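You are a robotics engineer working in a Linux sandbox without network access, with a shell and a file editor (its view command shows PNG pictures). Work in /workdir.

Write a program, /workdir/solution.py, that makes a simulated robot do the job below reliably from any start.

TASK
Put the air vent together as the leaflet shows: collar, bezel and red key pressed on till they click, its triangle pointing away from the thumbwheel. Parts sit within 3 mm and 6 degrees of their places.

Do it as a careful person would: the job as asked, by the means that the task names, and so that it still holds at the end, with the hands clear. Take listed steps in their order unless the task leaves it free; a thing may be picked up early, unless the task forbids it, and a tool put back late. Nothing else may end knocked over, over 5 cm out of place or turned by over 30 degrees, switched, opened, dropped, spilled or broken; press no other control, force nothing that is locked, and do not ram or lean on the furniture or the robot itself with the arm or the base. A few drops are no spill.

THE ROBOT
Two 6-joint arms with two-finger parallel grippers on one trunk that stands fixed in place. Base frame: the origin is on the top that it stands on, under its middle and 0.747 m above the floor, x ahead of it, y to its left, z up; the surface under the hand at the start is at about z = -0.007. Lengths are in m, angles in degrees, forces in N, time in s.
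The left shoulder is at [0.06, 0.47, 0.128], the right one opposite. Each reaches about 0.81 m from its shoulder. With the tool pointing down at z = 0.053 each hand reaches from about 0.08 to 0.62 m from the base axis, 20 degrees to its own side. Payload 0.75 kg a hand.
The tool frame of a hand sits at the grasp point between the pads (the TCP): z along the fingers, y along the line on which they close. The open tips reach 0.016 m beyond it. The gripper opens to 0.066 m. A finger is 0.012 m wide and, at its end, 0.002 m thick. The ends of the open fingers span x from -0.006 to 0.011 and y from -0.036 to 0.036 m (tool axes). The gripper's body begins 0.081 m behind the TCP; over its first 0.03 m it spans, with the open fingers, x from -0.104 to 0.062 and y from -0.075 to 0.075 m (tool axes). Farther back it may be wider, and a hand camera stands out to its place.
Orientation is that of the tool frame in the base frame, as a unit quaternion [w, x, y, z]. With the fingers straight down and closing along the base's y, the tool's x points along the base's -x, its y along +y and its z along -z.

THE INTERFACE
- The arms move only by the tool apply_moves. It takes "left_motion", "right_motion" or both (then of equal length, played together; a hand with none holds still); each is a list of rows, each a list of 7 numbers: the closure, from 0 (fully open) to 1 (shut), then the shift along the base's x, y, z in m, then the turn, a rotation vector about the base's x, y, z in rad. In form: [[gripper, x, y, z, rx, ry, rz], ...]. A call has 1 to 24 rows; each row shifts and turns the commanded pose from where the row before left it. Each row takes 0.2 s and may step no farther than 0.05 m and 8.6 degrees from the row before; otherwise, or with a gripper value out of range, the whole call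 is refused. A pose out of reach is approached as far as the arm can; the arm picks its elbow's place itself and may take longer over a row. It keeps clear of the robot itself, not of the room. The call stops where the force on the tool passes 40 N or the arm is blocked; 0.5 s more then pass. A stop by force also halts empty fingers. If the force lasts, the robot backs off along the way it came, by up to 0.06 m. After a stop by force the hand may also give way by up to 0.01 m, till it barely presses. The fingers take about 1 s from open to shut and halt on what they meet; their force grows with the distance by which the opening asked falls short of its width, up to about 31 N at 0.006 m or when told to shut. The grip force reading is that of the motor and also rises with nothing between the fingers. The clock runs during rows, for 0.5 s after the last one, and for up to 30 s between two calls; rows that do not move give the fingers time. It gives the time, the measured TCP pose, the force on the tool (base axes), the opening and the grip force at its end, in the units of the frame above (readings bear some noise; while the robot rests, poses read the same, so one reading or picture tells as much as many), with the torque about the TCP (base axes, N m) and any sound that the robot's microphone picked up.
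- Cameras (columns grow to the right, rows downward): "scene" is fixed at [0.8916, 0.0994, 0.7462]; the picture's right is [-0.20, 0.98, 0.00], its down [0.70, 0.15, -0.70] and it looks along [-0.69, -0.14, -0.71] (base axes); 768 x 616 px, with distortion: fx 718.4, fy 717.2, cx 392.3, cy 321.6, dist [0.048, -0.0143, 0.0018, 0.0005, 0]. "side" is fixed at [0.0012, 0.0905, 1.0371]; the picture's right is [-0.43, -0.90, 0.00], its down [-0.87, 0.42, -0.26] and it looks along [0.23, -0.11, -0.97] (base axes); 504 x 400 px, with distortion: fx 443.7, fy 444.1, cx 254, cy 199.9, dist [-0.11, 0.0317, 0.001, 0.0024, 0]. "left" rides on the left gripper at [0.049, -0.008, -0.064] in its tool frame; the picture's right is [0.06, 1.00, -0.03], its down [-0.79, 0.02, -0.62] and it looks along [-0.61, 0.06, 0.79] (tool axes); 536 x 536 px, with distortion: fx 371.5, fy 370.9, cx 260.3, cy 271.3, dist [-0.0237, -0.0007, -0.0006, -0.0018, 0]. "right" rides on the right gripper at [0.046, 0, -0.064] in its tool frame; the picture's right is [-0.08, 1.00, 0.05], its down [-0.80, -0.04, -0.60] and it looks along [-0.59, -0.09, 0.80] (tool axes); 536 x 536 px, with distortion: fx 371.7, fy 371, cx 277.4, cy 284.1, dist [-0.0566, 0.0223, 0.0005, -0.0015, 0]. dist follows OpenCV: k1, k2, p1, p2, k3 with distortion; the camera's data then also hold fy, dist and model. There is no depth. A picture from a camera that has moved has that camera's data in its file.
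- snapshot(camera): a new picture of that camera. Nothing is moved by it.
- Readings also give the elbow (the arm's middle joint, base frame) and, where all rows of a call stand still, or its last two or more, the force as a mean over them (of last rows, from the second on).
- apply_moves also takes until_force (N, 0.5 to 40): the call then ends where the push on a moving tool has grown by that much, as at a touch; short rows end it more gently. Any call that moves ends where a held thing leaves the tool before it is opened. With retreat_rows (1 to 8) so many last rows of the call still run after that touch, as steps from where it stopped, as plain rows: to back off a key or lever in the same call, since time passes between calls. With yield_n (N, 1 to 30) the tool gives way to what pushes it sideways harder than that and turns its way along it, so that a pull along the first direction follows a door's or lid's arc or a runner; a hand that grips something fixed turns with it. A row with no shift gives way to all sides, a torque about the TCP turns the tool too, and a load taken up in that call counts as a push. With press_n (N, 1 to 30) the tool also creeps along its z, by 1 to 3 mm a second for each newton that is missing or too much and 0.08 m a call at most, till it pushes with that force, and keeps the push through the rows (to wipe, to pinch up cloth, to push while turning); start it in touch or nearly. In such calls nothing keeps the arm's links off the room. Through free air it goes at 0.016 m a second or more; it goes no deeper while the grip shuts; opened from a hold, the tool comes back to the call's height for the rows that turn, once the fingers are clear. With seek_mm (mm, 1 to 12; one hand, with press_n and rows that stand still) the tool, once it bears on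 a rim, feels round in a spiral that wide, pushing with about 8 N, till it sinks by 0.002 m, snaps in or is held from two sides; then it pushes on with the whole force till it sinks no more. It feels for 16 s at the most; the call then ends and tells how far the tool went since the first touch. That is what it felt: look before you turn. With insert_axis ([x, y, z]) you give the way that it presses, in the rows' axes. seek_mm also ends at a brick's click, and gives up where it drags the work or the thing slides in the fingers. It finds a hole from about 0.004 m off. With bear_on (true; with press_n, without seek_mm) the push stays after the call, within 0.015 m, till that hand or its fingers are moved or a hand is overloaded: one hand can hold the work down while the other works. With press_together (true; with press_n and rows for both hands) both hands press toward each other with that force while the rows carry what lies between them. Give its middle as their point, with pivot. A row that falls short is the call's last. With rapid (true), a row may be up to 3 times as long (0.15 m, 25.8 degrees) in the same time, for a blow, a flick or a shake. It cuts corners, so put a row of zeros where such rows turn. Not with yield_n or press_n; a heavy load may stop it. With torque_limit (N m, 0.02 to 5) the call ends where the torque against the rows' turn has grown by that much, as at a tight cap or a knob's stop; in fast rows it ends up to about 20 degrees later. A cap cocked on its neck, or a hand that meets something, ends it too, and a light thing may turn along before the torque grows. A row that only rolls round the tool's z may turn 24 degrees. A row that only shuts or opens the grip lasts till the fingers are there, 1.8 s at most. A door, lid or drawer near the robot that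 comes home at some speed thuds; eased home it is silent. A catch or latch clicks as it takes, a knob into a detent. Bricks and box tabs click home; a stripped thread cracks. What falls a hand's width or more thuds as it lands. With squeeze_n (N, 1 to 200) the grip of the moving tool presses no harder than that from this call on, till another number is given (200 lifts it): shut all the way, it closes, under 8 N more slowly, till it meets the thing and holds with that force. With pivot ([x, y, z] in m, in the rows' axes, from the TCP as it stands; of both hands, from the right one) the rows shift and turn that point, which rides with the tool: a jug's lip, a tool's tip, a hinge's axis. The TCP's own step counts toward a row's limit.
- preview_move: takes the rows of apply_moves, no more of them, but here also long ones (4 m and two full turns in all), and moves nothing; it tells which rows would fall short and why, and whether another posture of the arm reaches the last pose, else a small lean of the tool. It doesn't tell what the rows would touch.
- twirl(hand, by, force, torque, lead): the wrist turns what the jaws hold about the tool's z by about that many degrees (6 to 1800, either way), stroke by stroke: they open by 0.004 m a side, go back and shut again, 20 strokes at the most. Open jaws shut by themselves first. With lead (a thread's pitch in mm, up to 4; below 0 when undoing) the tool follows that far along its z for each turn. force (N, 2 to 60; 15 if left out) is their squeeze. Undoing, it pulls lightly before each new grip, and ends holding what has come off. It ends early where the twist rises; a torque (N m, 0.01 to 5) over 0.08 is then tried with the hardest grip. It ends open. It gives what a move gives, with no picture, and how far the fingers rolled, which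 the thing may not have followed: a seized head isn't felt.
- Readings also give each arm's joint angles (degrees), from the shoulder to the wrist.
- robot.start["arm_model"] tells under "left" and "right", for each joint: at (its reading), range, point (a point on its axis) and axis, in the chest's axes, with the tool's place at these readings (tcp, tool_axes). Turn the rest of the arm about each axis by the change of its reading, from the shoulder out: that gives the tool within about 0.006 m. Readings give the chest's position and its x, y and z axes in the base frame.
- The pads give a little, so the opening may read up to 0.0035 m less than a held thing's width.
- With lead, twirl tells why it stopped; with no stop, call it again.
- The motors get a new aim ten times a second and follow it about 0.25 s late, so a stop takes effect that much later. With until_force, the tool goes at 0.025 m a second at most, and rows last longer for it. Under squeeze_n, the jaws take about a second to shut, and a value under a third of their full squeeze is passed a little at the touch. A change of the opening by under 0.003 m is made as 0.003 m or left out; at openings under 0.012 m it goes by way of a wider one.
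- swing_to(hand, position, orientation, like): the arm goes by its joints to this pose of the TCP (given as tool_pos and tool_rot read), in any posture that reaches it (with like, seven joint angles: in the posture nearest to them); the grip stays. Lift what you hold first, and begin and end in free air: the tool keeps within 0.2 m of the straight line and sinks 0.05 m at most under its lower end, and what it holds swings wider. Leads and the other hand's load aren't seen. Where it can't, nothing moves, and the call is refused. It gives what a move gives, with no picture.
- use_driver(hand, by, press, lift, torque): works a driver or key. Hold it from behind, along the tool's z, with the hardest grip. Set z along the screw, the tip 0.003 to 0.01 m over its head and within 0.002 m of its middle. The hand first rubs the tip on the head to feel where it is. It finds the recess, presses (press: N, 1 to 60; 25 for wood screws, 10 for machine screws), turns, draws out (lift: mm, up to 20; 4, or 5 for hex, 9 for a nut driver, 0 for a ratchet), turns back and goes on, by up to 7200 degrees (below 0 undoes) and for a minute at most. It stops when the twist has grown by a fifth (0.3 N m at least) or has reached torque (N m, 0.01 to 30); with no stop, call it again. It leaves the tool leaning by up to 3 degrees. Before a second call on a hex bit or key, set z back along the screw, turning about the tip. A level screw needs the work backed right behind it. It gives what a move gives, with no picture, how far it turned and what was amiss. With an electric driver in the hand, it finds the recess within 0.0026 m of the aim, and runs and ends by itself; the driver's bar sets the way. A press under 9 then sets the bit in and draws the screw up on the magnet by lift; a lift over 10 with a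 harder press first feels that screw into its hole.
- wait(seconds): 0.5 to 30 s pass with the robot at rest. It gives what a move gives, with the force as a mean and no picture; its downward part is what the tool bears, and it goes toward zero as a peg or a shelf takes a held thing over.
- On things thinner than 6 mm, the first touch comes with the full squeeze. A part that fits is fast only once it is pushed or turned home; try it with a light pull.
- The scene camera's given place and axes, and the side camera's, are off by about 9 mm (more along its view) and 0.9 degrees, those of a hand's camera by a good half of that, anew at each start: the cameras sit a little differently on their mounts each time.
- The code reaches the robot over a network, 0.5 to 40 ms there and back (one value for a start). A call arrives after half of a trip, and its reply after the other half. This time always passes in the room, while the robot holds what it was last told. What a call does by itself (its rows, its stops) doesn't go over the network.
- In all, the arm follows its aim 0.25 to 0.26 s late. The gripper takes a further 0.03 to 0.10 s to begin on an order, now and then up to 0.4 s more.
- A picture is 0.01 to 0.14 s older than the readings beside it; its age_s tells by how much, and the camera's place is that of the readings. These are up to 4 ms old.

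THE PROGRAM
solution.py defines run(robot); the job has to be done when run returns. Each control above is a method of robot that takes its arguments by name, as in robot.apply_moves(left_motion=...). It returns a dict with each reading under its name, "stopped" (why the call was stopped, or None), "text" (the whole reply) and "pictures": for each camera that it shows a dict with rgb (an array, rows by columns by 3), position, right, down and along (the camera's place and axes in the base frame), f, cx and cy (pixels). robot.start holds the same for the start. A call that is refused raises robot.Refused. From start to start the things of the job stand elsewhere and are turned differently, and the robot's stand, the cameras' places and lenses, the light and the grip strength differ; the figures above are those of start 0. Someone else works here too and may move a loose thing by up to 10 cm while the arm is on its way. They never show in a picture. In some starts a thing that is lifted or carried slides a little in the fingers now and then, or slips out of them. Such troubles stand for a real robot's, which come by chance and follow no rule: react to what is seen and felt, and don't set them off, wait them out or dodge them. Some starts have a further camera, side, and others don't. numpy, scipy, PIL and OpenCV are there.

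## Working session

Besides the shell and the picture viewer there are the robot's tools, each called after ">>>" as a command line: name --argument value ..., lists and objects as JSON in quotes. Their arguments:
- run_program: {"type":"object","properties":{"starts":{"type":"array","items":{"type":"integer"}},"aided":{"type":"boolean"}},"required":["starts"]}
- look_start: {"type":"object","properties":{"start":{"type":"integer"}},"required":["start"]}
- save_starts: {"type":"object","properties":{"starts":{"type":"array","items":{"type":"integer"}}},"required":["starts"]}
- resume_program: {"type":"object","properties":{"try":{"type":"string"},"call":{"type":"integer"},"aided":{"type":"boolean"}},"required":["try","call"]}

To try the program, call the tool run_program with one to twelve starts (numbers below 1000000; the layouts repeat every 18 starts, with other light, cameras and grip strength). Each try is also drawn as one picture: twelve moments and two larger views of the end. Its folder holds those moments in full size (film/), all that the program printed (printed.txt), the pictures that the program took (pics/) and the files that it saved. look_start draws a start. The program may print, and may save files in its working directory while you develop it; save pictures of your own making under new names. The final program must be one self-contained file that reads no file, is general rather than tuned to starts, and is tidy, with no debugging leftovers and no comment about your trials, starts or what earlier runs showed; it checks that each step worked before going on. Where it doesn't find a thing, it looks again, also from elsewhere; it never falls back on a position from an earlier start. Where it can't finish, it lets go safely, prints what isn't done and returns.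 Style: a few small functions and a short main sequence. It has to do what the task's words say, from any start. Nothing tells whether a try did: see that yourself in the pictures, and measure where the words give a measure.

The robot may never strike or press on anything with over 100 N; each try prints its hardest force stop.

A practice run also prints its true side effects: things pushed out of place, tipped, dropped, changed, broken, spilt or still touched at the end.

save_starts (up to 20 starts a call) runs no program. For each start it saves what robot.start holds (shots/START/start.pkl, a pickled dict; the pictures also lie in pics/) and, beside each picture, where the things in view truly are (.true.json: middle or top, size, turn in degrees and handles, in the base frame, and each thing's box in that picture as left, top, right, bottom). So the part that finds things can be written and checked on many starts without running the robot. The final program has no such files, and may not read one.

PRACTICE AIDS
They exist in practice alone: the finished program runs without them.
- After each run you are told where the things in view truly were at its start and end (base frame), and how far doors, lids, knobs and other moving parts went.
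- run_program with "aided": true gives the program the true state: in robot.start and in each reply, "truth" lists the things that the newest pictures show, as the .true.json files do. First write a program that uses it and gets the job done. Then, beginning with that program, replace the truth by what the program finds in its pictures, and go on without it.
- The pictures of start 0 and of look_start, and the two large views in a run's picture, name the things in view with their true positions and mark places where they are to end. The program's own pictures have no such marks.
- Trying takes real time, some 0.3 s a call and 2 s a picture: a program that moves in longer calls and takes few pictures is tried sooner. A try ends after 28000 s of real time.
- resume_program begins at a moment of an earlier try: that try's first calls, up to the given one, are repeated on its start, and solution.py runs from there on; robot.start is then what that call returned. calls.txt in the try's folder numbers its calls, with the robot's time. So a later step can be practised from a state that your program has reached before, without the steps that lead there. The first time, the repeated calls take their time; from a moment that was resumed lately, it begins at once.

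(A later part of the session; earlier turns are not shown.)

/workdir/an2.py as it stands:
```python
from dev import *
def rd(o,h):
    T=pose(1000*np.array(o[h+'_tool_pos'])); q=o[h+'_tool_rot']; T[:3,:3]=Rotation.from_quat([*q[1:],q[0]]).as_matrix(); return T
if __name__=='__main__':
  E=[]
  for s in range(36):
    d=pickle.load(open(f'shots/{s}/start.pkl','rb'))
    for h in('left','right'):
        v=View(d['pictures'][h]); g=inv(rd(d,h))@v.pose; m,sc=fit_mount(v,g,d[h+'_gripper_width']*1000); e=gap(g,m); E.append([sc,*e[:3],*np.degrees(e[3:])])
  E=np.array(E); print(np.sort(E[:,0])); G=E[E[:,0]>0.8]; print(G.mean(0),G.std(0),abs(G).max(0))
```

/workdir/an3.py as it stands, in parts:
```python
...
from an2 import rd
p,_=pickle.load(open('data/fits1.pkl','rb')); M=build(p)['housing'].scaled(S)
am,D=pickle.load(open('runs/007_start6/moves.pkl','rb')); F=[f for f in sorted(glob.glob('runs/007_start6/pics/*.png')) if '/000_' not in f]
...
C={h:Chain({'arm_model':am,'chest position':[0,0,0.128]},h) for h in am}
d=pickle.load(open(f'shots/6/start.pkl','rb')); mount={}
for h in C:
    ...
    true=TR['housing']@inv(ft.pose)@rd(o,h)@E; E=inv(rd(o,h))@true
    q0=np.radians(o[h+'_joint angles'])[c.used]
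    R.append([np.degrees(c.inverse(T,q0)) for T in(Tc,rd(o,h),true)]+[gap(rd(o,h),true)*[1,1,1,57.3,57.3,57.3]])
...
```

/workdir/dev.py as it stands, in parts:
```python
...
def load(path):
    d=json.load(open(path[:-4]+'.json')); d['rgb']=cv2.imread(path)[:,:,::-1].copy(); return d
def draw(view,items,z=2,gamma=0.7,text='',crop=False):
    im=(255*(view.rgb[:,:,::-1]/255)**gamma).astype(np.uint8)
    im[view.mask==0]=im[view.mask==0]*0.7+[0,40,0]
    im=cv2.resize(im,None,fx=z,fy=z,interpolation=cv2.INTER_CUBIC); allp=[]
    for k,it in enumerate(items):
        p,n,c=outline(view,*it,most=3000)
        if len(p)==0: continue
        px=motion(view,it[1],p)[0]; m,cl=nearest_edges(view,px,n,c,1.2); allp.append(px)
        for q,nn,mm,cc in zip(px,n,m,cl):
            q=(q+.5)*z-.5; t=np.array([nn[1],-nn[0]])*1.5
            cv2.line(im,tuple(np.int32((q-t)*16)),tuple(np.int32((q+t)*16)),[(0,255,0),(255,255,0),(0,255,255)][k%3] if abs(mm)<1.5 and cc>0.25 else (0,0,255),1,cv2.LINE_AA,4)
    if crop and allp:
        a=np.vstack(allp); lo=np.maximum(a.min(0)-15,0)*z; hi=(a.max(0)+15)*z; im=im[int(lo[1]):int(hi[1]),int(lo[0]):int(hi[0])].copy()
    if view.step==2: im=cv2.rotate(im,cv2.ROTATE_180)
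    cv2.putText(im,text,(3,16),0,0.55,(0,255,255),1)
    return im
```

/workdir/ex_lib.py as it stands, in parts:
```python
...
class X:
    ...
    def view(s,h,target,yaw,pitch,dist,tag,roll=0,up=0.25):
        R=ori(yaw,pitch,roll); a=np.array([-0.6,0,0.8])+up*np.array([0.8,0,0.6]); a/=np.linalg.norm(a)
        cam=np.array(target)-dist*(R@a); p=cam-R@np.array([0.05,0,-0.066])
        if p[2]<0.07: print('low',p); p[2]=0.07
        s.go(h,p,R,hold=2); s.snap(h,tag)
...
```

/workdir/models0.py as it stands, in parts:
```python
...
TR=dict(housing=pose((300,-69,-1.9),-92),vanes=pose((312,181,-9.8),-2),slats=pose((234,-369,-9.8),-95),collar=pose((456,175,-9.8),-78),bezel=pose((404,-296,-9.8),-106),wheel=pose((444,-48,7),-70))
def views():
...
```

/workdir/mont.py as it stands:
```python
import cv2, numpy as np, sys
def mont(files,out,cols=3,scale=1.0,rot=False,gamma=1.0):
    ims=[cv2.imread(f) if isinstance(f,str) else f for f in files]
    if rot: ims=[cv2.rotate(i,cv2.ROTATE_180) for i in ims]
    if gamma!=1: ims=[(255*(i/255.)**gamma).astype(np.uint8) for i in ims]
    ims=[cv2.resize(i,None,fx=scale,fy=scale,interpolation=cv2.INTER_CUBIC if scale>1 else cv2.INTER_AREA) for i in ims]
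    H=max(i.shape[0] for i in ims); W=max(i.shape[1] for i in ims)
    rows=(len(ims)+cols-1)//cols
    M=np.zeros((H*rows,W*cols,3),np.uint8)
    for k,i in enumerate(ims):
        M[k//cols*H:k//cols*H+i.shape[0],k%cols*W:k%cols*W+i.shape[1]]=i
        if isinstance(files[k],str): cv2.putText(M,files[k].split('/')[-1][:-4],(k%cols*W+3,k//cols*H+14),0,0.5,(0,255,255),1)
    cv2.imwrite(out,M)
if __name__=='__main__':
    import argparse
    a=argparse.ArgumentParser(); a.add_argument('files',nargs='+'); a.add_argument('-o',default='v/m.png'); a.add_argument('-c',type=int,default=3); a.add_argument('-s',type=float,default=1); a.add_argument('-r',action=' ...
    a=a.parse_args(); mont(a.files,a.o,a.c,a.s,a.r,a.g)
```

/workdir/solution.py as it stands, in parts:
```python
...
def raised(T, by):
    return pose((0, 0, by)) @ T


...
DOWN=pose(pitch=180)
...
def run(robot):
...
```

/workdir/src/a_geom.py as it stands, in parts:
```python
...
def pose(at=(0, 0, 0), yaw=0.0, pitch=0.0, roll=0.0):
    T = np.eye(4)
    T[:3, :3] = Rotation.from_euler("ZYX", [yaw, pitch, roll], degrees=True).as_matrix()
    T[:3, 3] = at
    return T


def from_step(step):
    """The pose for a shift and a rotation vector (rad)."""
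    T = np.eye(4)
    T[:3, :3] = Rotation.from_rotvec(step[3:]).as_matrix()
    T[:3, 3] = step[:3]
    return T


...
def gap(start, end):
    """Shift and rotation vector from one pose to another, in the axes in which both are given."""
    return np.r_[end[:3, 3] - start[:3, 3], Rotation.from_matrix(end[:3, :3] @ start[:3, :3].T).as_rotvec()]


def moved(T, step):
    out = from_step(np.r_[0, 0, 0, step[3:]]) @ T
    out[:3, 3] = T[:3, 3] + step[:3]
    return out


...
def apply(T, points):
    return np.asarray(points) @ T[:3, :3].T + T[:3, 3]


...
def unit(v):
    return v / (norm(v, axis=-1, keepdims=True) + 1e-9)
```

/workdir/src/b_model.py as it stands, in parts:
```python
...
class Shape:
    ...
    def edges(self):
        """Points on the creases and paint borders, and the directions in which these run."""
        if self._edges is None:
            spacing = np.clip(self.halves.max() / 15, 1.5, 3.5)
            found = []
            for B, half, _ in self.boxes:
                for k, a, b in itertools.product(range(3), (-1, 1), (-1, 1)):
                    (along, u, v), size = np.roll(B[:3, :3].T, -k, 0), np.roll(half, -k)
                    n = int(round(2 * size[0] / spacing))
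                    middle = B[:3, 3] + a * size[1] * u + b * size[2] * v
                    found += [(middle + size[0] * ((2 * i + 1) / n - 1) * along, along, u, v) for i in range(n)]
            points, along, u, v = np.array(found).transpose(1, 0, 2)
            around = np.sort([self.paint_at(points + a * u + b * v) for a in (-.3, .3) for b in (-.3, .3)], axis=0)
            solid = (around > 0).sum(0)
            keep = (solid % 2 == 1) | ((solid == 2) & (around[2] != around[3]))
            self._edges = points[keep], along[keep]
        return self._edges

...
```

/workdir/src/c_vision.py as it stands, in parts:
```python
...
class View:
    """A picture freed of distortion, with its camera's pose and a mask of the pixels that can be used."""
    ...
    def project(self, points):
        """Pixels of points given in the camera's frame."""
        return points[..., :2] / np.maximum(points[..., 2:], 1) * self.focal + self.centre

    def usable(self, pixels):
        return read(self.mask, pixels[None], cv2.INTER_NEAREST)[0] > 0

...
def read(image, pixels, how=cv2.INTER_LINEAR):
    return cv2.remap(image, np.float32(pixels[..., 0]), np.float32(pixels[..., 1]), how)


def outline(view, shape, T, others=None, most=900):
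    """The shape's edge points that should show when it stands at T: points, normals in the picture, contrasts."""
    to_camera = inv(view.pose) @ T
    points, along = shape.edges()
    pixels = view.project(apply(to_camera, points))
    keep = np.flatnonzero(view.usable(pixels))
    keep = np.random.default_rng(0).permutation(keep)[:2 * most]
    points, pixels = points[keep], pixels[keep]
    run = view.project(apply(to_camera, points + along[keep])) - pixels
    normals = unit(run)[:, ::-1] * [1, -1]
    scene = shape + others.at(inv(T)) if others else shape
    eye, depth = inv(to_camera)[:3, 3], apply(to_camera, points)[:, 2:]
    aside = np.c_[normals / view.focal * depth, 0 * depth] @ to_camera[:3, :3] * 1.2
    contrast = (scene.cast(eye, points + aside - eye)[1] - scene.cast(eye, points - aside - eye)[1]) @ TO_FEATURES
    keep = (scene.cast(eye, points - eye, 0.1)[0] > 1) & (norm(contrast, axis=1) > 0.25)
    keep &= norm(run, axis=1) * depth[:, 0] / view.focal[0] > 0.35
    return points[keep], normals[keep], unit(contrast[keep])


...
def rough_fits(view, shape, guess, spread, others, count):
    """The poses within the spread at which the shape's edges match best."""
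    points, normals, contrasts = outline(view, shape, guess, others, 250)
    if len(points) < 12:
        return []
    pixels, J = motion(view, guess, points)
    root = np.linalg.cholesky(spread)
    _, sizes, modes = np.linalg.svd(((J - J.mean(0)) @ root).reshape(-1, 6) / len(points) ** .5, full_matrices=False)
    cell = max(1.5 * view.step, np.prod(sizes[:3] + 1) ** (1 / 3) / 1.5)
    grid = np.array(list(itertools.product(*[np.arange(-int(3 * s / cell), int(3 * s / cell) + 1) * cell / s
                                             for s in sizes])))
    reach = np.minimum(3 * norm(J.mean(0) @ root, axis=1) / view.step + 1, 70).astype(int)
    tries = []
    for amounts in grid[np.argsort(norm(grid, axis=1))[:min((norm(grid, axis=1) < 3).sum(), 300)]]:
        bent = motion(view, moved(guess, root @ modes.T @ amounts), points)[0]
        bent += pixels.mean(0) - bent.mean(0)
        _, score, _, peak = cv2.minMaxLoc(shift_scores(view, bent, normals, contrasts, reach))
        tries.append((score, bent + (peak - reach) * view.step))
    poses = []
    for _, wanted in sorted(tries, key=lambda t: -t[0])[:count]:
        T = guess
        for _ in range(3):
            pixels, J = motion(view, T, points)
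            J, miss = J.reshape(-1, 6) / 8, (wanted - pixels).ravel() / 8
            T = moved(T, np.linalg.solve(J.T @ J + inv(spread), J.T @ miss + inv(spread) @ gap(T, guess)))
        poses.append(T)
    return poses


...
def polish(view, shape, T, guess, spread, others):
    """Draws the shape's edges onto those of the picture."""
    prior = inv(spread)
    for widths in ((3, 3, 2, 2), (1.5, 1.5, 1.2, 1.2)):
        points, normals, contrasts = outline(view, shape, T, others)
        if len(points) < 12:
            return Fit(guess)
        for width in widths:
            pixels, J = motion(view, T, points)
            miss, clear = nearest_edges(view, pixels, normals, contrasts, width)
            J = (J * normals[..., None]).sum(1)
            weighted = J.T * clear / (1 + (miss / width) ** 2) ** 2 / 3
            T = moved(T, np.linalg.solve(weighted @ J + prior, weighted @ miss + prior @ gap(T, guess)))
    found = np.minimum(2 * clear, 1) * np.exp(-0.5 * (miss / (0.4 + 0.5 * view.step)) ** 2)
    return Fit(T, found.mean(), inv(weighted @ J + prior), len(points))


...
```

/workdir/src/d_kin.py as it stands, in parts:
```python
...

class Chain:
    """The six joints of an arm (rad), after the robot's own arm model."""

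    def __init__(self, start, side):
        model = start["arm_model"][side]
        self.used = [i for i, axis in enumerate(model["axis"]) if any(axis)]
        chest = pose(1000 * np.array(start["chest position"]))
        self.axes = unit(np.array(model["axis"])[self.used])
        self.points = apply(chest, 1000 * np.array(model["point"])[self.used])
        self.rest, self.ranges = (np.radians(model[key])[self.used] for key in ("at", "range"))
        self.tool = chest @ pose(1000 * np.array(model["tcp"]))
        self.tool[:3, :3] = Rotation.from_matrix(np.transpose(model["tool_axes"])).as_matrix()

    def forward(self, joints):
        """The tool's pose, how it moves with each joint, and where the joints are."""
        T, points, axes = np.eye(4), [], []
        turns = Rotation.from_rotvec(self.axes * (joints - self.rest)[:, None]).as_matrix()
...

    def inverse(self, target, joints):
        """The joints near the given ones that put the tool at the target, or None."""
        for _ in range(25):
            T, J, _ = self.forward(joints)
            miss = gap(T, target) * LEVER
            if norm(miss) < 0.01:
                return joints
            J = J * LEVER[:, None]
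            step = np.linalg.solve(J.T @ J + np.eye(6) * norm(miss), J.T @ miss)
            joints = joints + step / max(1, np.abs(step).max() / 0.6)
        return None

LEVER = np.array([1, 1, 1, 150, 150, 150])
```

View /workdir/v/m.png

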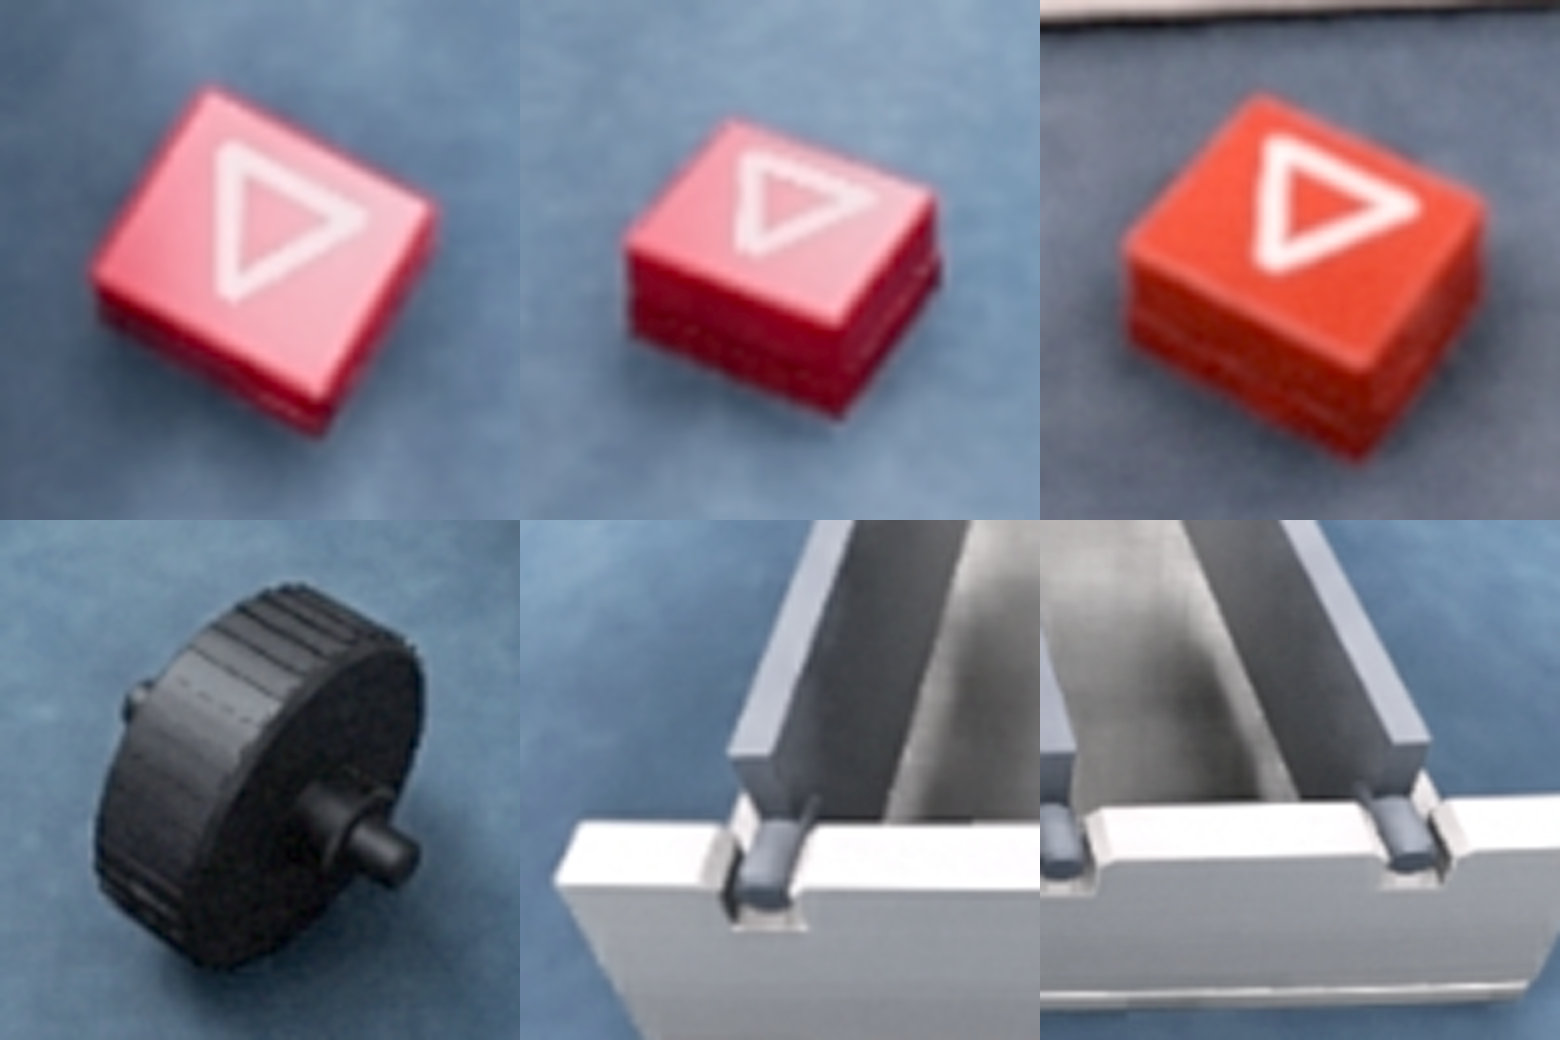

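```bash
cd /workdir && cat > cal0.py <<'EOF'
from models0 import *
from scipy.optimize import least_squares
def rd(o,h):
    T=pose(1000*np.array(o[h+'_tool_pos'])); q=o[h+'_tool_rot']; T[:3,:3]=Rotation.from_quat([*q[1:],q[0]]).as_matrix(); return T
p,obs=pickle.load(open('data/fits1.pkl','rb'))
V={v.name:v for v in views()}
st=pickle.load(open('shots/6/start.pkl','rb')); C={h:Chain(st,h) for h in('left','right')}
O=[]
for n,tag,T in obs:
    v=V[n]; h=v.log['cam']
    if tag=='wheel': continue
    R=rd(v.log['read'],h); q=C[h].inverse(R,np.radians(v.log['read'][h+'_joint angles'])[C[h].used])
    O.append((h,tag,q,R,inv(R)@v.pose,inv(v.pose)@T))
tags=['housing','slats','bezel','vanes','collar']
def res(x,prior,show=False):
    r=[]
    for h,tag,q,R,M,Z in O:
        a=x[:15] if h=='left' else x[15:30]; c=C[h]
        _,J,P=c.forward(q); 
        tau=np.array([0,np.hypot(*(P[4]-P[1])[:2])+0.5*np.hypot(*(P[2]-P[1])[:2])*np.sign(q[1]+.2),np.hypot(*(P[4]-P[2])[:2]),0,-J[2,4],0])/500
        T=c.forward(q+np.radians(a[:6]+tau*[0,a[12],a[13],0,a[14],0]))[0]@from_step(np.r_[a[6:9],np.radians(a[9:12])])@M
        k=30+3*tags.index(tag); W=moved(TR[tag],np.r_[x[k:k+2],0,0,0,np.radians(x[k+2])])
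        Z=Z.copy(); Z[:3,3]*=1+x[-1]/100
        g=gap(T@Z,W)*[1,1,1,57.3,57.3,57.3]; r+=list(g*[1,1,1,3,3,3])
        if show: print(h,tag,np.degrees(q).round(),g)
    return np.r_[r,x/prior]
for name,a in [('X only',[.001]*6+[8]*3+[4]*3+[.001]*3),('offsets',[2]*6+[8]*3+[4]*3+[.001]*3),('sag',[2]*6+[8]*3+[4]*3+[1]*3)]:
    prior=np.array(a*2+[.5,.5,.4]*5+[0.5]); s=least_squares(res,np.zeros(46),args=(prior,),loss='soft_l1')
    r=s.fun[:-46].reshape(-1,6)/[1,1,1,3,3,3]; print(name,r.std(0),'\n',s.x[:15],'\n',s.x[15:30],s.x[30:])
res(s.x,prior,True)
EOF
python3 cal0.py
```

```text
X only [4.47 2.   2.67 1.31 1.1  0.59] 
 [-0.    0.    0.   -0.    0.    0.    5.88 -1.42 -2.6  -1.69  1.08 -1.69  0.    0.   -0.  ] 
 [ 0.   -0.   -0.    0.   -0.    0.   -1.22 -0.57  4.09 -0.19 -0.97  0.19 -0.   -0.    0.  ] [  0.1   -0.74  -0.1   -0.01  -1.31   0.71  -0.1   -0.97   0.96  -2.68 -10.93   1.83   0.24  -8.61   0.58   0.05]
offsets [1.37 0.55 1.96 0.23 0.38 0.08] 
 [ 0.65  0.76 -1.46 -3.43  2.79  0.32  6.28 -1.23 -3.49  0.05  0.53 -1.33 -0.   -0.    0.  ] 
 [-0.27 -0.1   0.4   0.62 -0.63  0.04 -0.98 -0.2   2.41  0.17 -0.76  0.17  0.    0.   -0.  ] [ 0.13  0.18 -0.5  -0.03  0.15  0.21 -0.16 -0.19  0.48 -0.79  0.16  0.2  -0.59  3.58 -0.22  0.43]
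sag [1.35 0.52 1.62 0.21 0.4  0.1 ] 
 [ 0.66  1.86 -1.46 -3.43  3.03  0.32  6.58 -1.31 -3.48  0.02  0.49 -1.33 -0.75 -0.75  0.48] 
 [-0.27 -0.38  0.09  0.61 -0.68  0.04 -1.06 -0.24  2.38  0.15 -0.74  0.17  0.2   0.74  0.13] [-0.01 -0.04 -0.5  -0.02  0.14  0.21 -0.26 -0.25  0.48 -0.4  -0.19  0.2  -0.21  3.05 -0.24  0.44]
right housing [ 49.  37.  52.  19. 106.  52.] [-0.18  0.57 -0.2  -0.   -0.16 -0.04]
right housing [ 52.  47.  45.  20. 103.  54.] [-0.08  0.24 -0.6   0.21 -0.11 -0.08]
right housing [45. 32. 74. 18. 92. 43.] [ 0.12 -0.22 -0.32 -0.18 -0.1  -0.03]
right housing [ 67.  18.  88. -10.  71.  69.] [ 0.19 -0.4  -1.06 -0.15 -0.04  0.03]
right housing [ 78.  18.  92. -27.  68.  87.] [ 0.01 -0.27 -1.12 -0.21 -0.09  0.08]
right housing [59. 18. 83.  1. 78. 14.] [-0.18 -0.04 -0.58 -0.12 -0.2   0.04]
right housing [ 58.  20.  81.   1.  80. -33.] [ 0.    0.2  -0.65 -0.15 -0.14  0.07]
right housing [ 63.  42.  51.  -8. 106. -28.] [ 0.18 -0.1  -0.76 -0.22 -0.12  0.1 ]
right housing [ 56.  24.  76.   1.  83. -79.] [-0.04  0.16 -0.62 -0.17 -0.02  0.06]
right housing [ 43.   0. 111.  18.  58. -55.] [ 0.    0.07 -0.71 -0.13 -0.1  -0.02]
right slats [ 19.  -8. 115.   8.  97.  19.] [ 0.    0.56  0.08  0.01 -0.1  -0.07]
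right slats [ 28.  -1. 120.  12.  82.  24.] [-0.28 -0.31 -0.24 -0.24 -0.02 -0.09]
right slats [ 17. -31. 144.   0.  67.  16.] [ 0.04 -0.08 -0.16 -0.01  0.36 -0.02]
right slats [ 27. -32. 139.   1.  73. -18.] [ 0.19  0.01 -0.52 -0.01  0.3   0.  ]
right slats [ 38. -20. 135.   1.  65. -52.] [-0.11 -0.39 -0.31 -0.49  0.15  0.03]
right slats [ 34. -20. 138. -16.  74. -50.] [-0.36 -1.09 -0.7  -0.22  0.07  0.03]
right slats [ -12.  -28.  144.   16.   69. -109.] [ 0.63  0.42  0.2   0.13  0.05 -0.01]
right slats [  24.  -25.  134.    0.   73. -111.] [ 0.05  0.06 -0.24 -0.16 -0.11  0.01]
right bezel [ 36.  18.  91. -15.  84. -50.] [-0.17 -0.12  2.68  0.22 -0.05  0.04]
right bezel [  4.   5. 113.  17.  65. -94.] [ 0.39  0.36  3.66  0.17 -0.18 -0.13]
right bezel [ 26.   8. 107.   1.  65. -20.] [ 0.25  0.14  2.95  0.2  -0.22 -0.01]
right bezel [ 21.  27.  76.   9. 100.  20.] [ 0.24  0.57  3.26  0.17  0.19 -0.04]
right bezel [14. 27. 86.  6. 92. 13.] [ 0.03  0.26  2.82  0.18 -0.12 -0.06]
right bezel [ 37. -15. 136. -22.  41.  51.] [-0.08 -0.41  2.58  0.19 -0.06  0.14]
right bezel [ 35.  15. 100.   0.  65.  34.] [-0.07 -0.08  2.98 -0.34 -0.06 -0.15]
right bezel [ 30.   8. 103.  -0.  69.  75.] [ 0.41  0.25  2.76  0.01 -0.47 -0.01]
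left vanes [38. 21. 81. 15. 98. 38.] [ 0.44 -0.65 -0.08  0.17 -0.09  0.12]
left vanes [34. 21. 94. 14. 87. 32.] [ 0.02 -0.39 -0.    0.21 -0.13  0.12]
left vanes [ 65.  -1. 119. -22.  56.  76.] [ 0.47  1.6  -0.45 -0.27  0.12 -0.29]
left vanes [ 49.   5. 106.   1.  70.   3.] [ 0.22  0.35  0.02 -0.05  0.08 -0.  ]
left vanes [ 42.   3. 112.   1.  66. -48.] [-0.13  0.26  0.12  0.17 -0.08  0.03]
left vanes [ 55.  21.  86. -10.  91. -33.] [ 0.53  0.39 -0.19  0.1   0.12 -0.13]
left vanes [ 46.   9.  99.   0.  75. -89.] [-0.17 -0.18 -0.36  0.04  0.15 -0.04]
left collar [ 42.  48.  34. -11. 115. -39.] [ 1.36 -0.65  0.11  0.15  0.19 -0.06]
left collar [ 40.  41.  55.   1.  86. -37.] [ 0.54 -0.26 -0.04 -0.01  0.32  0.03]
left collar [ 17.  10. 106.  22.  58. -72.] [-0.43  0.31  1.2   0.   -0.16  0.25]
left collar [ 36.  25.  77.   1.  79. -10.] [ 0.35  0.4   0.5   0.06 -0.09  0.03]
left collar [ 28.  54.  22.  19. 122.  48.] [-2.65 -1.16  0.37  0.23  0.36 -0.01]
left collar [ 29.  58.  16.  20. 121.  50.] [-4.69 -0.54 -0.26  0.2   0.35  0.11]
left collar [ 17.  31.  67.  13. 104.  31.] [ 0.61 -0.97  0.84 -0.35  0.06  0.06]
left collar [ 49.   3. 102. -24.  65.  70.] [ 6.56 -0.62 -5.69  0.55 -2.37 -0.23]
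left collar [34. 19. 76. -1. 85. 89.] [-0.02  0.8   0.7   0.34  0.11 -0.01]
```

```bash
cd /workdir && mkdir -p old && cp -r src old/src0 && mv an1.py an2.py an3.py fing.py rect.py cal0.py ex_lib.py models0.py old/ && python3 - <<'EOF'
import re
s=open('src/b_model.py').read()
s=s.replace("\nND=5.5\n","").replace("ND","6")
s=s.replace('''"""Points on the creases and paint borders, and the directions in which these run."""''','''"""Points on the creases and paint borders, their directions, and weights that are low where shadows lie."""''')
s=s.replace('''            self._edges = points[keep], along[keep]
''','''            shaded = (solid == 3) | (points[:, 2] < points[:, 2].min() + 0.1)
            self._edges = points[keep], along[keep], np.where(shaded, 0.25, 1)[keep]
''')
open('src/b_model.py','w').write(s)
s=open('src/c_vision.py').read()
s=s.replace('''def outline(view, shape, T, others=None, most=900):
    """The shape's edge points that should show when it stands at T: points, normals in the picture, contrasts."""
    to_camera = inv(view.pose) @ T
    points, along = shape.edges()
    pixels = view.project(apply(to_camera, points))
    keep = np.flatnonzero(view.usable(pixels))
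    keep = np.random.default_rng(0).permutation(keep)[:2 * most]
    points, pixels = points[keep], pixels[keep]
''','''def outline(view, shape, T, others=None, most=900, whole=False):
    """The shape's edge points that should show when it stands at T, with normals, contrasts and weights."""
    to_camera = inv(view.pose) @ T
    points, along, weights = shape.edges()
    pixels = view.project(apply(to_camera, points))
    keep = np.random.default_rng(0).permutation(np.flatnonzero(view.usable(pixels) | whole))[:2 * most]
    points, pixels, weights = points[keep], pixels[keep], weights[keep]
''').replace("unit(contrast[keep])","unit(contrast[keep]), weights[keep]")
s=s.replace("points, normals, contrasts = outline(view, shape, guess","points, normals, contrasts, _ = outline(view, shape, guess").replace("points, normals, contrasts = outline(view, shape, T","points, normals, contrasts, weights = outline(view, shape, T").replace("weighted = J.T * clear /","weighted = J.T * weights * clear /").replace("found.mean()","np.average(found, weights=weights)")
open('src/c_vision.py','w').write(s)
s=open('dev.py').read().replace("p,n,c=outline","p,n,c,_=outline"); open('dev.py','w').write(s)
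s=open('src/d_kin.py').read().replace("\nLEVER = np.array([1, 1, 1, 150, 150, 150])\n","").replace("class Chain","LEVER = np.array([1, 1, 1, 150, 150, 150])  # makes turns comparable with shifts\nDOWN = pose(pitch=180)\n\n\nclass Chain"); open('src/d_kin.py','w').write(s)
EOF
cat > src/f_arm.py <<'EOF'

# ---------------------------------------------------------------- moving an arm

class Arm:
    """One arm. Poses are true ones as far as the joints' offsets and the camera's mount have been calibrated."""

    def __init__(self, robot, side):
        self.robot, self.side, self.chain = robot, side, Chain(robot.start, side)
        self.offsets, self.closure = np.zeros(6), 0.0
        self.sag, self.play = np.zeros(6), np.radians([0.2, 0.6, 0.35, 0.25, 0.3, 0.25])
        self.command = self.take_in(robot.start)
        self.mount = inv(self.command) @ View(robot.start["pictures"][side]).pose

    def take_in(self, reply):
        T = pose(1000 * np.array(reply[self.side + "_tool_pos"]))
        T[:3, :3] = Rotation.from_quat(np.roll(reply[self.side + "_tool_rot"], -1)).as_matrix()
        rounded = np.radians(reply[self.side + "_joint angles"])[self.chain.used]
        near, J, _ = self.chain.forward(rounded)
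        self.joints = rounded + np.linalg.pinv(J[:3]) @ gap(near, T)[:3]
        self.width = 1000 * reply[self.side + "_gripper_width"]
        return T

    @property
    def tool(self):
        return self.chain.forward(self.joints + self.offsets)[0]

    def solve(self, target):
        """The joint readings for a pose of the tool, with the elbow up, or None where it is out of reach."""
        joints = self.chain.solve(target)
        return None if joints is None else joints - self.offsets

    def send(self, poses, **options):
        rows = []
        for T in poses:
            step = gap(self.command, T)
            n = int(max(norm(step[:3]) / 35, norm(step[3:]) / 0.14)) + 1
            rows += [[self.closure, *(step[:3] / n / 1000), *(step[3:] / n)]] * n
            self.command = T
        for first in range(0, len(rows), 24):
            reply = self.robot.apply_moves(**{self.side + "_motion": rows[first:first + 24]}, **options)
            self.take_in(reply)
        return reply
EOF
python3 - <<'EOF'
from dev import *
st=pickle.load(open('shots/6/start.pkl','rb'))
for h in('left','right'):
    c=Chain(st,h); T,J,P=c.forward(np.radians([0,0,90,0,0,0.])); print(T,'\n',P,'\n',J[3:].T)
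print([ (np.round(pickle.load(open(f'shots/{i}/start.pkl','rb'))['arm_model']['left']['point'][1],3).tolist(), pickle.load(open(f'shots/{i}/start.pkl','rb'))['chest position']) for i in range(8)])
print([ (pickle.load(open(f'shots/{i}/start.pkl','rb'))['left_tool_pos']) for i in range(18)])
EOF
```

```text
[[  0.     0.     1.   619.25]
 [ -0.     1.    -0.   469.79]
 [ -1.    -0.     0.   428.29]
 [  0.     0.     0.     1.  ]] 
 [[ 60.   469.8   80.1 ]
 [ 60.   469.8  128.1 ]
 [119.57 469.79 428.14]
 [319.5  469.82 428.22]
 [419.52 469.73 428.2 ]
 [524.24 469.74 428.2 ]] 
 [[ 0.  0. -1.]
 [ 0.  1.  0.]
 [ 0.  1.  0.]
 [-1.  0. -0.]
 [ 0.  1.  0.]
 [-1.  0. -0.]]
[[   0.     -0.      1.    619.27]
 [   0.      1.      0.   -470.2 ]
 [  -1.      0.      0.    428.19]
 [   0.      0.      0.      1.  ]] 
 [[  60.   -470.2    80.1 ]
 [  60.   -470.2   128.1 ]
 [ 119.54 -470.23  428.13]
 [ 319.59 -470.17  428.11]
 [ 419.55 -470.2   428.1 ]
 [ 524.26 -470.16  428.13]] 
 [[ 0.  0.  1.]
 [ 0.  1.  0.]
 [ 0.  1. -0.]
 [ 1.  0. -0.]
 [-0.  1.  0.]
 [ 1.  0. -0.]]
[([0.06, 0.47, 0.0], [0.0002, 0.0, 0.1279]), ([0.06, 0.47, 0.0], [0.0, -0.0001, 0.128]), ([0.06, 0.47, 0.0], [-0.0, 0.0002, 0.1282]), ([0.06, 0.47, 0.0], [-0.0001, 0.0, 0.1281]), ([0.06, 0.47, 0.0], [-0.0001, 0.0002, 0.128]), ([0.06, 0.47, 0.0], [-0.0, -0.0001, 0.128]), ([0.06, 0.47, 0.0], [0.0, -0.0002, 0.1281]), ([0.06, 0.47, 0.0], [0.0, -0.0, 0.1281])]
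[[0.3336, 0.1137, 0.2222], [0.3175, 0.1536, 0.2445], [0.3362, 0.1054, 0.2232], [0.3075, 0.1728, 0.2742], [0.3952, 0.4693, 0.2346], [0.2881, -0.0027, 0.2192], [0.3195, 0.1492, 0.219], [0.3333, 0.1139, 0.222], [0.355, 0.2197, 0.2223], [0.3408, 0.2418, 0.2479], [0.4075, 0.3269, 0.219], [0.2689, 0.2295, 0.313], [0.4067, 0.3532, 0.2395], [0.2801, 0.2162, 0.2946], [0.2925, 0.1992, 0.3027], [0.3373, 0.1006, 0.2247], [0.3367, 0.1006, 0.2198], [0.2883, 0.0032, 0.2216]]
```

```bash
cd /workdir && python3 - <<'EOF'
s=open('src/d_kin.py').read()
i=s.index("    def inverse")
s=s[:i]+'''    def inverse(self, T):
        """The joints that put the tool at T with the elbow up. Out of reach, the elbow comes out stretched."""
        upper, fore, hand = self.lengths
        x, y, z = T[:3, 3] - hand * T[:3, 2] - self.points[1]
        waist, slope, span = np.arctan2(y, x), np.arctan2(np.hypot(x, y), z), norm([x, y, z])
        a, b = (np.arccos(min((m * m + span * span - n * n) / (2 * m * span), 1))
                for m, n in ((upper, fore), (fore, upper)))
        wrist = Rotation.from_euler("ZY", [waist, slope + b]).inv() * Rotation.from_matrix(T[:3, :3])
        return np.r_[waist, slope - a - self.crook, a + b + self.crook, wrist.as_euler("ZYZ")] * self.senses
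'''
s=s.replace('''(model["tool_axes"])).as_matrix()
''','''(model["tool_axes"])).as_matrix()
        T, J, (_, shoulder, elbow, _, wrist, _) = self.forward(np.zeros(6))
        self.lengths = norm(np.diff([shoulder, elbow, wrist, T[:3, 3]], axis=0), axis=1)
        self.crook, self.senses = np.arcsin(unit(elbow - shoulder)[0]), np.sign(J[3:].sum(0))
''').replace("LEVER = np.array([1, 1, 1, 150, 150, 150])  # makes turns comparable with shifts\n","")
open('src/d_kin.py','w').write(s)
EOF
python3 - <<'EOF'
from dev import *
st=pickle.load(open('shots/6/start.pkl','rb'))
for h in('left','right'):
    c=Chain(st,h); q=np.radians([40,20,70,15,80,-100.]); print(np.degrees(c.inverse(c.forward(q)[0])),c.lengths,np.degrees(c.crook),c.senses)
for z in (20,50,80,110,140):
    print(z,[ (r,round(np.degrees(c.inverse(pose((60+r,-470,z))@DOWN)[2])),round(np.degrees(c.inverse(pose((60+r,-470,z))@DOWN)[1]))) for r in (100,130,540,560,570,580,590)])
for r,z,p in ((200,300,10),(250,300,10),(250,280,15),(300,280,15),(200,250,25),(300,250,20)): print(r,z,p,np.degrees(c.inverse(pose((60+r,-470,z),0,p)@DOWN)))
EOF
```

```text
[ 40.    20.01  69.97  15.04  80.02 -99.96] [305.9  299.95 199.73] 11.228655980330721 [-1.  1.  1. -1.  1. -1.]
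[ 40.    20.02  69.97  15.05  80.02 -99.97] [305.88 300.01 199.72] 11.223354547362165 [1. 1. 1. 1. 1. 1.]
20 [(100, 165, -38), (130, 161, -29), (540, 62, 44), (560, 52, 49), (570, 47, 52), (580, 40, 56), (590, 31, 60)]
50 [(100, 161, -45), (130, 157, -35), (540, 59, 42), (560, 49, 48), (570, 43, 51), (580, 35, 55), (590, 24, 61)]
80 [(100, 156, -49), (130, 153, -40), (540, 56, 41), (560, 45, 47), (570, 38, 51), (580, 28, 56), (590, 11, 64)]
110 [(100, 151, -51), (130, 148, -43), (540, 51, 40), (560, 39, 47), (570, 29, 52), (580, 11, 61), (590, 11, 62)]
140 [(100, 146, -52), (130, 143, -44), (540, 45, 41), (560, 29, 49), (570, 11, 58), (580, 11, 59), (590, 11, 59)]
200 300 10 [  0.05 -22.06  98.92   0.01 113.13   0.05]
250 300 10 [  0.04 -12.85  90.76   0.01 112.09   0.04]
250 280 15 [  0.04 -10.43  92.97   0.01 112.46   0.04]
300 280 15 [  0.03  -0.88  82.47   0.01 113.41   0.04]
200 250 25 [  0.04 -14.15 104.64   0.02 114.51   0.04]
300 250 20 [  0.03   1.72  86.09   0.01 112.19   0.03]
```

```bash
cd /workdir && cat > src/f_arm.py <<'EOF'

# ---------------------------------------------------------------- moving an arm

class Arm:
    """One arm. Poses are true ones as far as the joints' offsets and the camera's mount have been calibrated."""

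    def __init__(self, robot, side):
        self.robot, self.side, self.chain = robot, side, Chain(robot.start, side)
        self.offsets, self.closure = np.zeros(6), 0.0
        self.sag, self.play = np.zeros(6), np.radians([0.2, 0.6, 0.35, 0.25, 0.3, 0.25])
        self.command = self.take_in(robot.start)
        self.mount = inv(self.command) @ View(robot.start["pictures"][side]).pose

    def take_in(self, reply):
        T = pose(1000 * np.array(reply[self.side + "_tool_pos"]))
        T[:3, :3] = Rotation.from_quat(np.roll(reply[self.side + "_tool_rot"], -1)).as_matrix()
        self.joints, self.width = self.chain.inverse(T), 1000 * reply[self.side + "_gripper_width"]
        return T

    @property
    def tool(self):
        return self.chain.forward(self.joints + self.offsets)[0]

    def send(self, aims, **options):
        rows = []
        for aim in aims:
            T = self.chain.forward(aim)[0]
            step = gap(self.command, T)
            n = int(max(norm(step[:3]) / 35, norm(step[3:]) / 0.14)) + 1
            rows += [[self.closure, *(step[:3] / n / 1000), *(step[3:] / n)]] * n
            self.command = T
        for first in range(0, len(rows), 24):
            reply = self.robot.apply_moves(**{self.side + "_motion": rows[first:first + 24]}, **options)
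            self.take_in(reply)
        return reply

    def travel(self, target):
        goal = self.chain.inverse(target) - self.offsets
        return self.send(np.linspace(self.joints, goal, 6)[[1, 2, 3, 4, 5, 5]] + self.sag)

    def nudge(self, target):
        T, J, _ = self.chain.forward(self.joints + self.offsets)
        weights = np.array([1, 1, 1, 40, 40, 40])
        J, miss = J * weights[:, None], gap(T, target) * weights
        step = np.linalg.solve(J, miss)
        free = np.abs(step) > np.radians([0.1, 0.15, 0.15, -1, -1, 0.2])
        step[:] = 0
        step[free] = np.linalg.lstsq(J[:, free], miss, rcond=None)[0]
        way = np.sign(step) * (np.abs(step) > np.radians(0.07))
        aim = self.joints + step + self.sag + way * self.play
        before = self.joints
        reply = self.send([aim])
        LOG.append(dict(side=self.side, before=before, step=step, way=way, aim=aim, after=self.joints, sag=self.sag.copy(), play=self.play.copy(), miss=gap(self.tool, target), force=reply[self.side + "_force"], torque=reply[self.side + "_wrist_torque"], target=target))
        short = (before + step - self.joints) * np.abs(way)
        self.sag += 0.4 * short
        self.play += 0.15 * short * way
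LOG=[]
EOF
cat > mk.sh <<'EOF'
#!/bin/bash
# usage: mk.sh tail.py  -> solution.py
cd /workdir; cat src/[a-y]_*.py "$@" > solution.py; python3 -m py_compile solution.py && wc -l solution.py
EOF
chmod +x mk.sh; mkdir -p ex; cat > ex/survey.py <<'EOF'

import pickle
def run(robot):
    A=[Arm(robot,s) for s in('left','right')]; P=[]; TRU={}
    def note(o):
        t=o.get('truth') or []
        for x in (t['things'] if isinstance(t,dict) else t): TRU[x['name']]=x
    note(robot.start)
    def snap(a,tag):
        o=robot.snapshot(camera=a.side); note(o); P.append(dict(tag=tag,side=a.side,joints=a.joints,width=a.width,pic=o['pictures'][a.side],mount=a.mount))
    def polar(a,w,r,z,p): return pose((*a.chain.points[1][:2],0),w*a.chain.senses[0])@pose((r,0,z),0,p)@DOWN
    for a in A: a.travel(polar(a,10,200,280,15))
    for a in A:
        for w,r,z,p in((10,240,280,15),(45,240,280,15),(78,260,280,15),(75,130,230,30),(25,130,230,30)):
            a.travel(polar(a,w,r,z,p)); snap(a,'survey')
    for c in('scene','side'):
        if c in robot.start['pictures']:
            o=robot.snapshot(camera=c); note(o); P.append(dict(tag='fixed',side=c,pic=o['pictures'][c]))
    H=1000*np.array(TRU['vent housing']['centre'])
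    for a in A:
        out=np.degrees(np.arctan2(*(H-a.chain.points[1])[1::-1]))
        for yaw,pitch,roll,dist in((0,-12,0,330),(0,10,0,220),(-60,25,0,220),(-140,35,0,230),(-90,-10,-15,230),(90,-10,15,230),(140,35,0,230),(60,25,0,220)):
            for lean in range(0,40,5):
                R=pose(H,out,-lean)@pose(yaw=yaw,pitch=pitch)@DOWN
                T=R@pose(-a.mount[:3,3]-dist*np.array([-.45,0,.89])); q=np.degrees(a.chain.inverse(T))
                if q[2]>40 and q[4]<120: break
            if T[2,3]<90 or norm(T[:2,3])<170: print('skip',yaw,T[:3,3]); continue
            o=a.travel(T); snap(a,'cal')
            if o['stopped'] or 'out of reach' in o['text']: print(o['text'][:300])
        a.travel(polar(a,25,130,230,30))
    rng=np.random.default_rng(0)
    for a in A:
        for p in (H+[-20,50*a.chain.senses[0]*-1,70],np.array([250,-250*a.chain.senses[0],90])):
            T=pose(p,-20*a.chain.senses[0])@DOWN; a.travel(raised(T,20))
            for k in range(4):
                G=moved(T,np.r_[rng.normal(0,1.5,2),-7*k,0,0,0])
                for i in range(6): a.nudge(G)
        a.travel(polar(a,25,130,230,30))
    pickle.dump(dict(P=P,LOG=LOG,TRU=TRU,start=robot.start),open('log.pkl','wb'))
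EOF
./mk.sh ex/survey.py
```

```text
505 solution.py
```

>>> run_program --starts '[2,7]' --aided true

```text
start 2: the program ran to its end; ended at 176 s after 162 calls; force stops 0; side effects: none; picture: runs/008_start2/film.png
truly, at the start (base frame, m): short vane middle [0.249, 0.249, 0.016], turned 136.0 degrees; short vane middle [0.226, 0.226, 0.016], turned 136.0 degrees; short vane middle [0.203, 0.202, 0.016], turned 136.0 degrees; short vane middle [0.181, 0.179, 0.016], turned 136.0 degrees; short vane middle [0.158, 0.155, 0.016], turned 136.0 degrees; long slat middle [0.26, -0.362, 0.016], turned -113.0 degrees; tabbed slat middle [0.204, -0.339, 0.019], turned -113.0 degrees; long slat middle [0.175, -0.327, 0.016], turned 67.0 degrees; long slat middle [0.232, -0.351, 0.016], turned 67.0 degrees; thumbwheel middle [0.08, -0.183, 0.012], turned 102.0 degrees; vent collar middle [0.425, 0.129, 0.013], turned -96.0 degrees; vent bezel middle [0.403, -0.315, 0.004], turned 94.0 degrees; hazard key middle [0.387, -0.064, 0.001], turned 10.0 degrees; vane stand middle [0.203, 0.202, 0.008], turned -44.0 degrees; cleaner bottle middle [0.6, -0.62, 0.092], turned -99.0 degrees; vent housing middle [0.259, -0.055, 0.021], turned -94.0 degrees
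truly, at the end (base frame, m): short vane middle [0.249, 0.249, 0.016], turned 136.0 degrees; short vane middle [0.226, 0.226, 0.016], turned 136.0 degrees; short vane middle [0.203, 0.202, 0.016], turned 136.0 degrees; short vane middle [0.181, 0.179, 0.016], turned 136.0 degrees; short vane middle [0.158, 0.155, 0.016], turned 136.0 degrees; long slat middle [0.26, -0.362, 0.016], turned -113.0 degrees; tabbed slat middle [0.204, -0.339, 0.019], turned -113.0 degrees; long slat middle [0.175, -0.327, 0.016], turned 67.0 degrees; long slat middle [0.232, -0.351, 0.016], turned 67.0 degrees; thumbwheel middle [0.08, -0.183, 0.012], turned 102.0 degrees; vent collar middle [0.425, 0.129, 0.013], turned -96.0 degrees; vent bezel middle [0.403, -0.315, 0.004], turned 94.0 degrees; hazard key middle [0.387, -0.064, 0.001], turned 10.0 degrees; slat stand middle [0.218, -0.345, 0.008], turned -113.0 degrees; vane stand middle [0.203, 0.202, 0.008], turned -44.0 degrees; vent housing middle [0.259, -0.055, 0.021], turned -94.0 degrees

start 7: the program ran to its end; ended at 170 s after 162 calls; force stops 0; side effects: none; picture: runs/008_start7/film.png
truly, at the start (base frame, m): short vane middle [0.252, -0.205, 0.015], turned -167.0 degrees; short vane middle [0.259, -0.235, 0.015], turned -167.0 degrees; short vane middle [0.266, -0.266, 0.015], turned -167.0 degrees; short vane middle [0.273, -0.297, 0.015], turned -167.0 degrees; short vane middle [0.281, -0.327, 0.015], turned -167.0 degrees; long slat middle [0.08, 0.291, 0.015], turned 152.0 degrees; tabbed slat middle [0.052, 0.239, 0.018], turned 152.0 degrees; long slat middle [0.038, 0.213, 0.015], turned 152.0 degrees; long slat middle [0.066, 0.265, 0.015], turned 152.0 degrees; thumbwheel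 middle [0.153, 0.07, 0.01], turned -124.0 degrees; vent collar middle [0.339, 0.235, 0.011], turned -66.0 degrees; vent bezel middle [0.552, -0.217, 0.003], turned 4.0 degrees; hazard key middle [0.091, 0.025, 0.0], turned -72.0 degrees; wheel stand middle [0.417, 0.033, 0.007], turned -55.0 degrees; vent housing middle [0.241, 0.033, 0.019], turned -79.0 degrees; vane stand middle [0.266, -0.266, 0.007], turned 13.0 degrees
truly, at the end (base frame, m): short vane middle [0.252, -0.205, 0.015], turned -167.0 degrees; short vane middle [0.259, -0.235, 0.015], turned -167.0 degrees; short vane middle [0.266, -0.266, 0.015], turned -167.0 degrees; short vane middle [0.273, -0.297, 0.015], turned -167.0 degrees; short vane middle [0.281, -0.327, 0.015], turned -167.0 degrees; long slat middle [0.08, 0.291, 0.015], turned 152.0 degrees; tabbed slat middle [0.052, 0.239, 0.018], turned 152.0 degrees; long slat middle [0.038, 0.213, 0.015], turned 152.0 degrees; long slat middle [0.066, 0.265, 0.015], turned 152.0 degrees; thumbwheel middle [0.153, 0.07, 0.01], turned -124.0 degrees; vent collar middle [0.339, 0.235, 0.011], turned -66.0 degrees; vent bezel middle [0.552, -0.217, 0.003], turned 4.0 degrees; hazard key middle [0.091, 0.025, 0.0], turned -72.0 degrees; vane stand middle [0.266, -0.266, 0.007], turned 13.0 degrees; slat stand middle [0.059, 0.252, 0.007], turned -28.0 degrees; detailing brush middle [0.452, 0.567, 0.004], turned -86.0 degrees
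```

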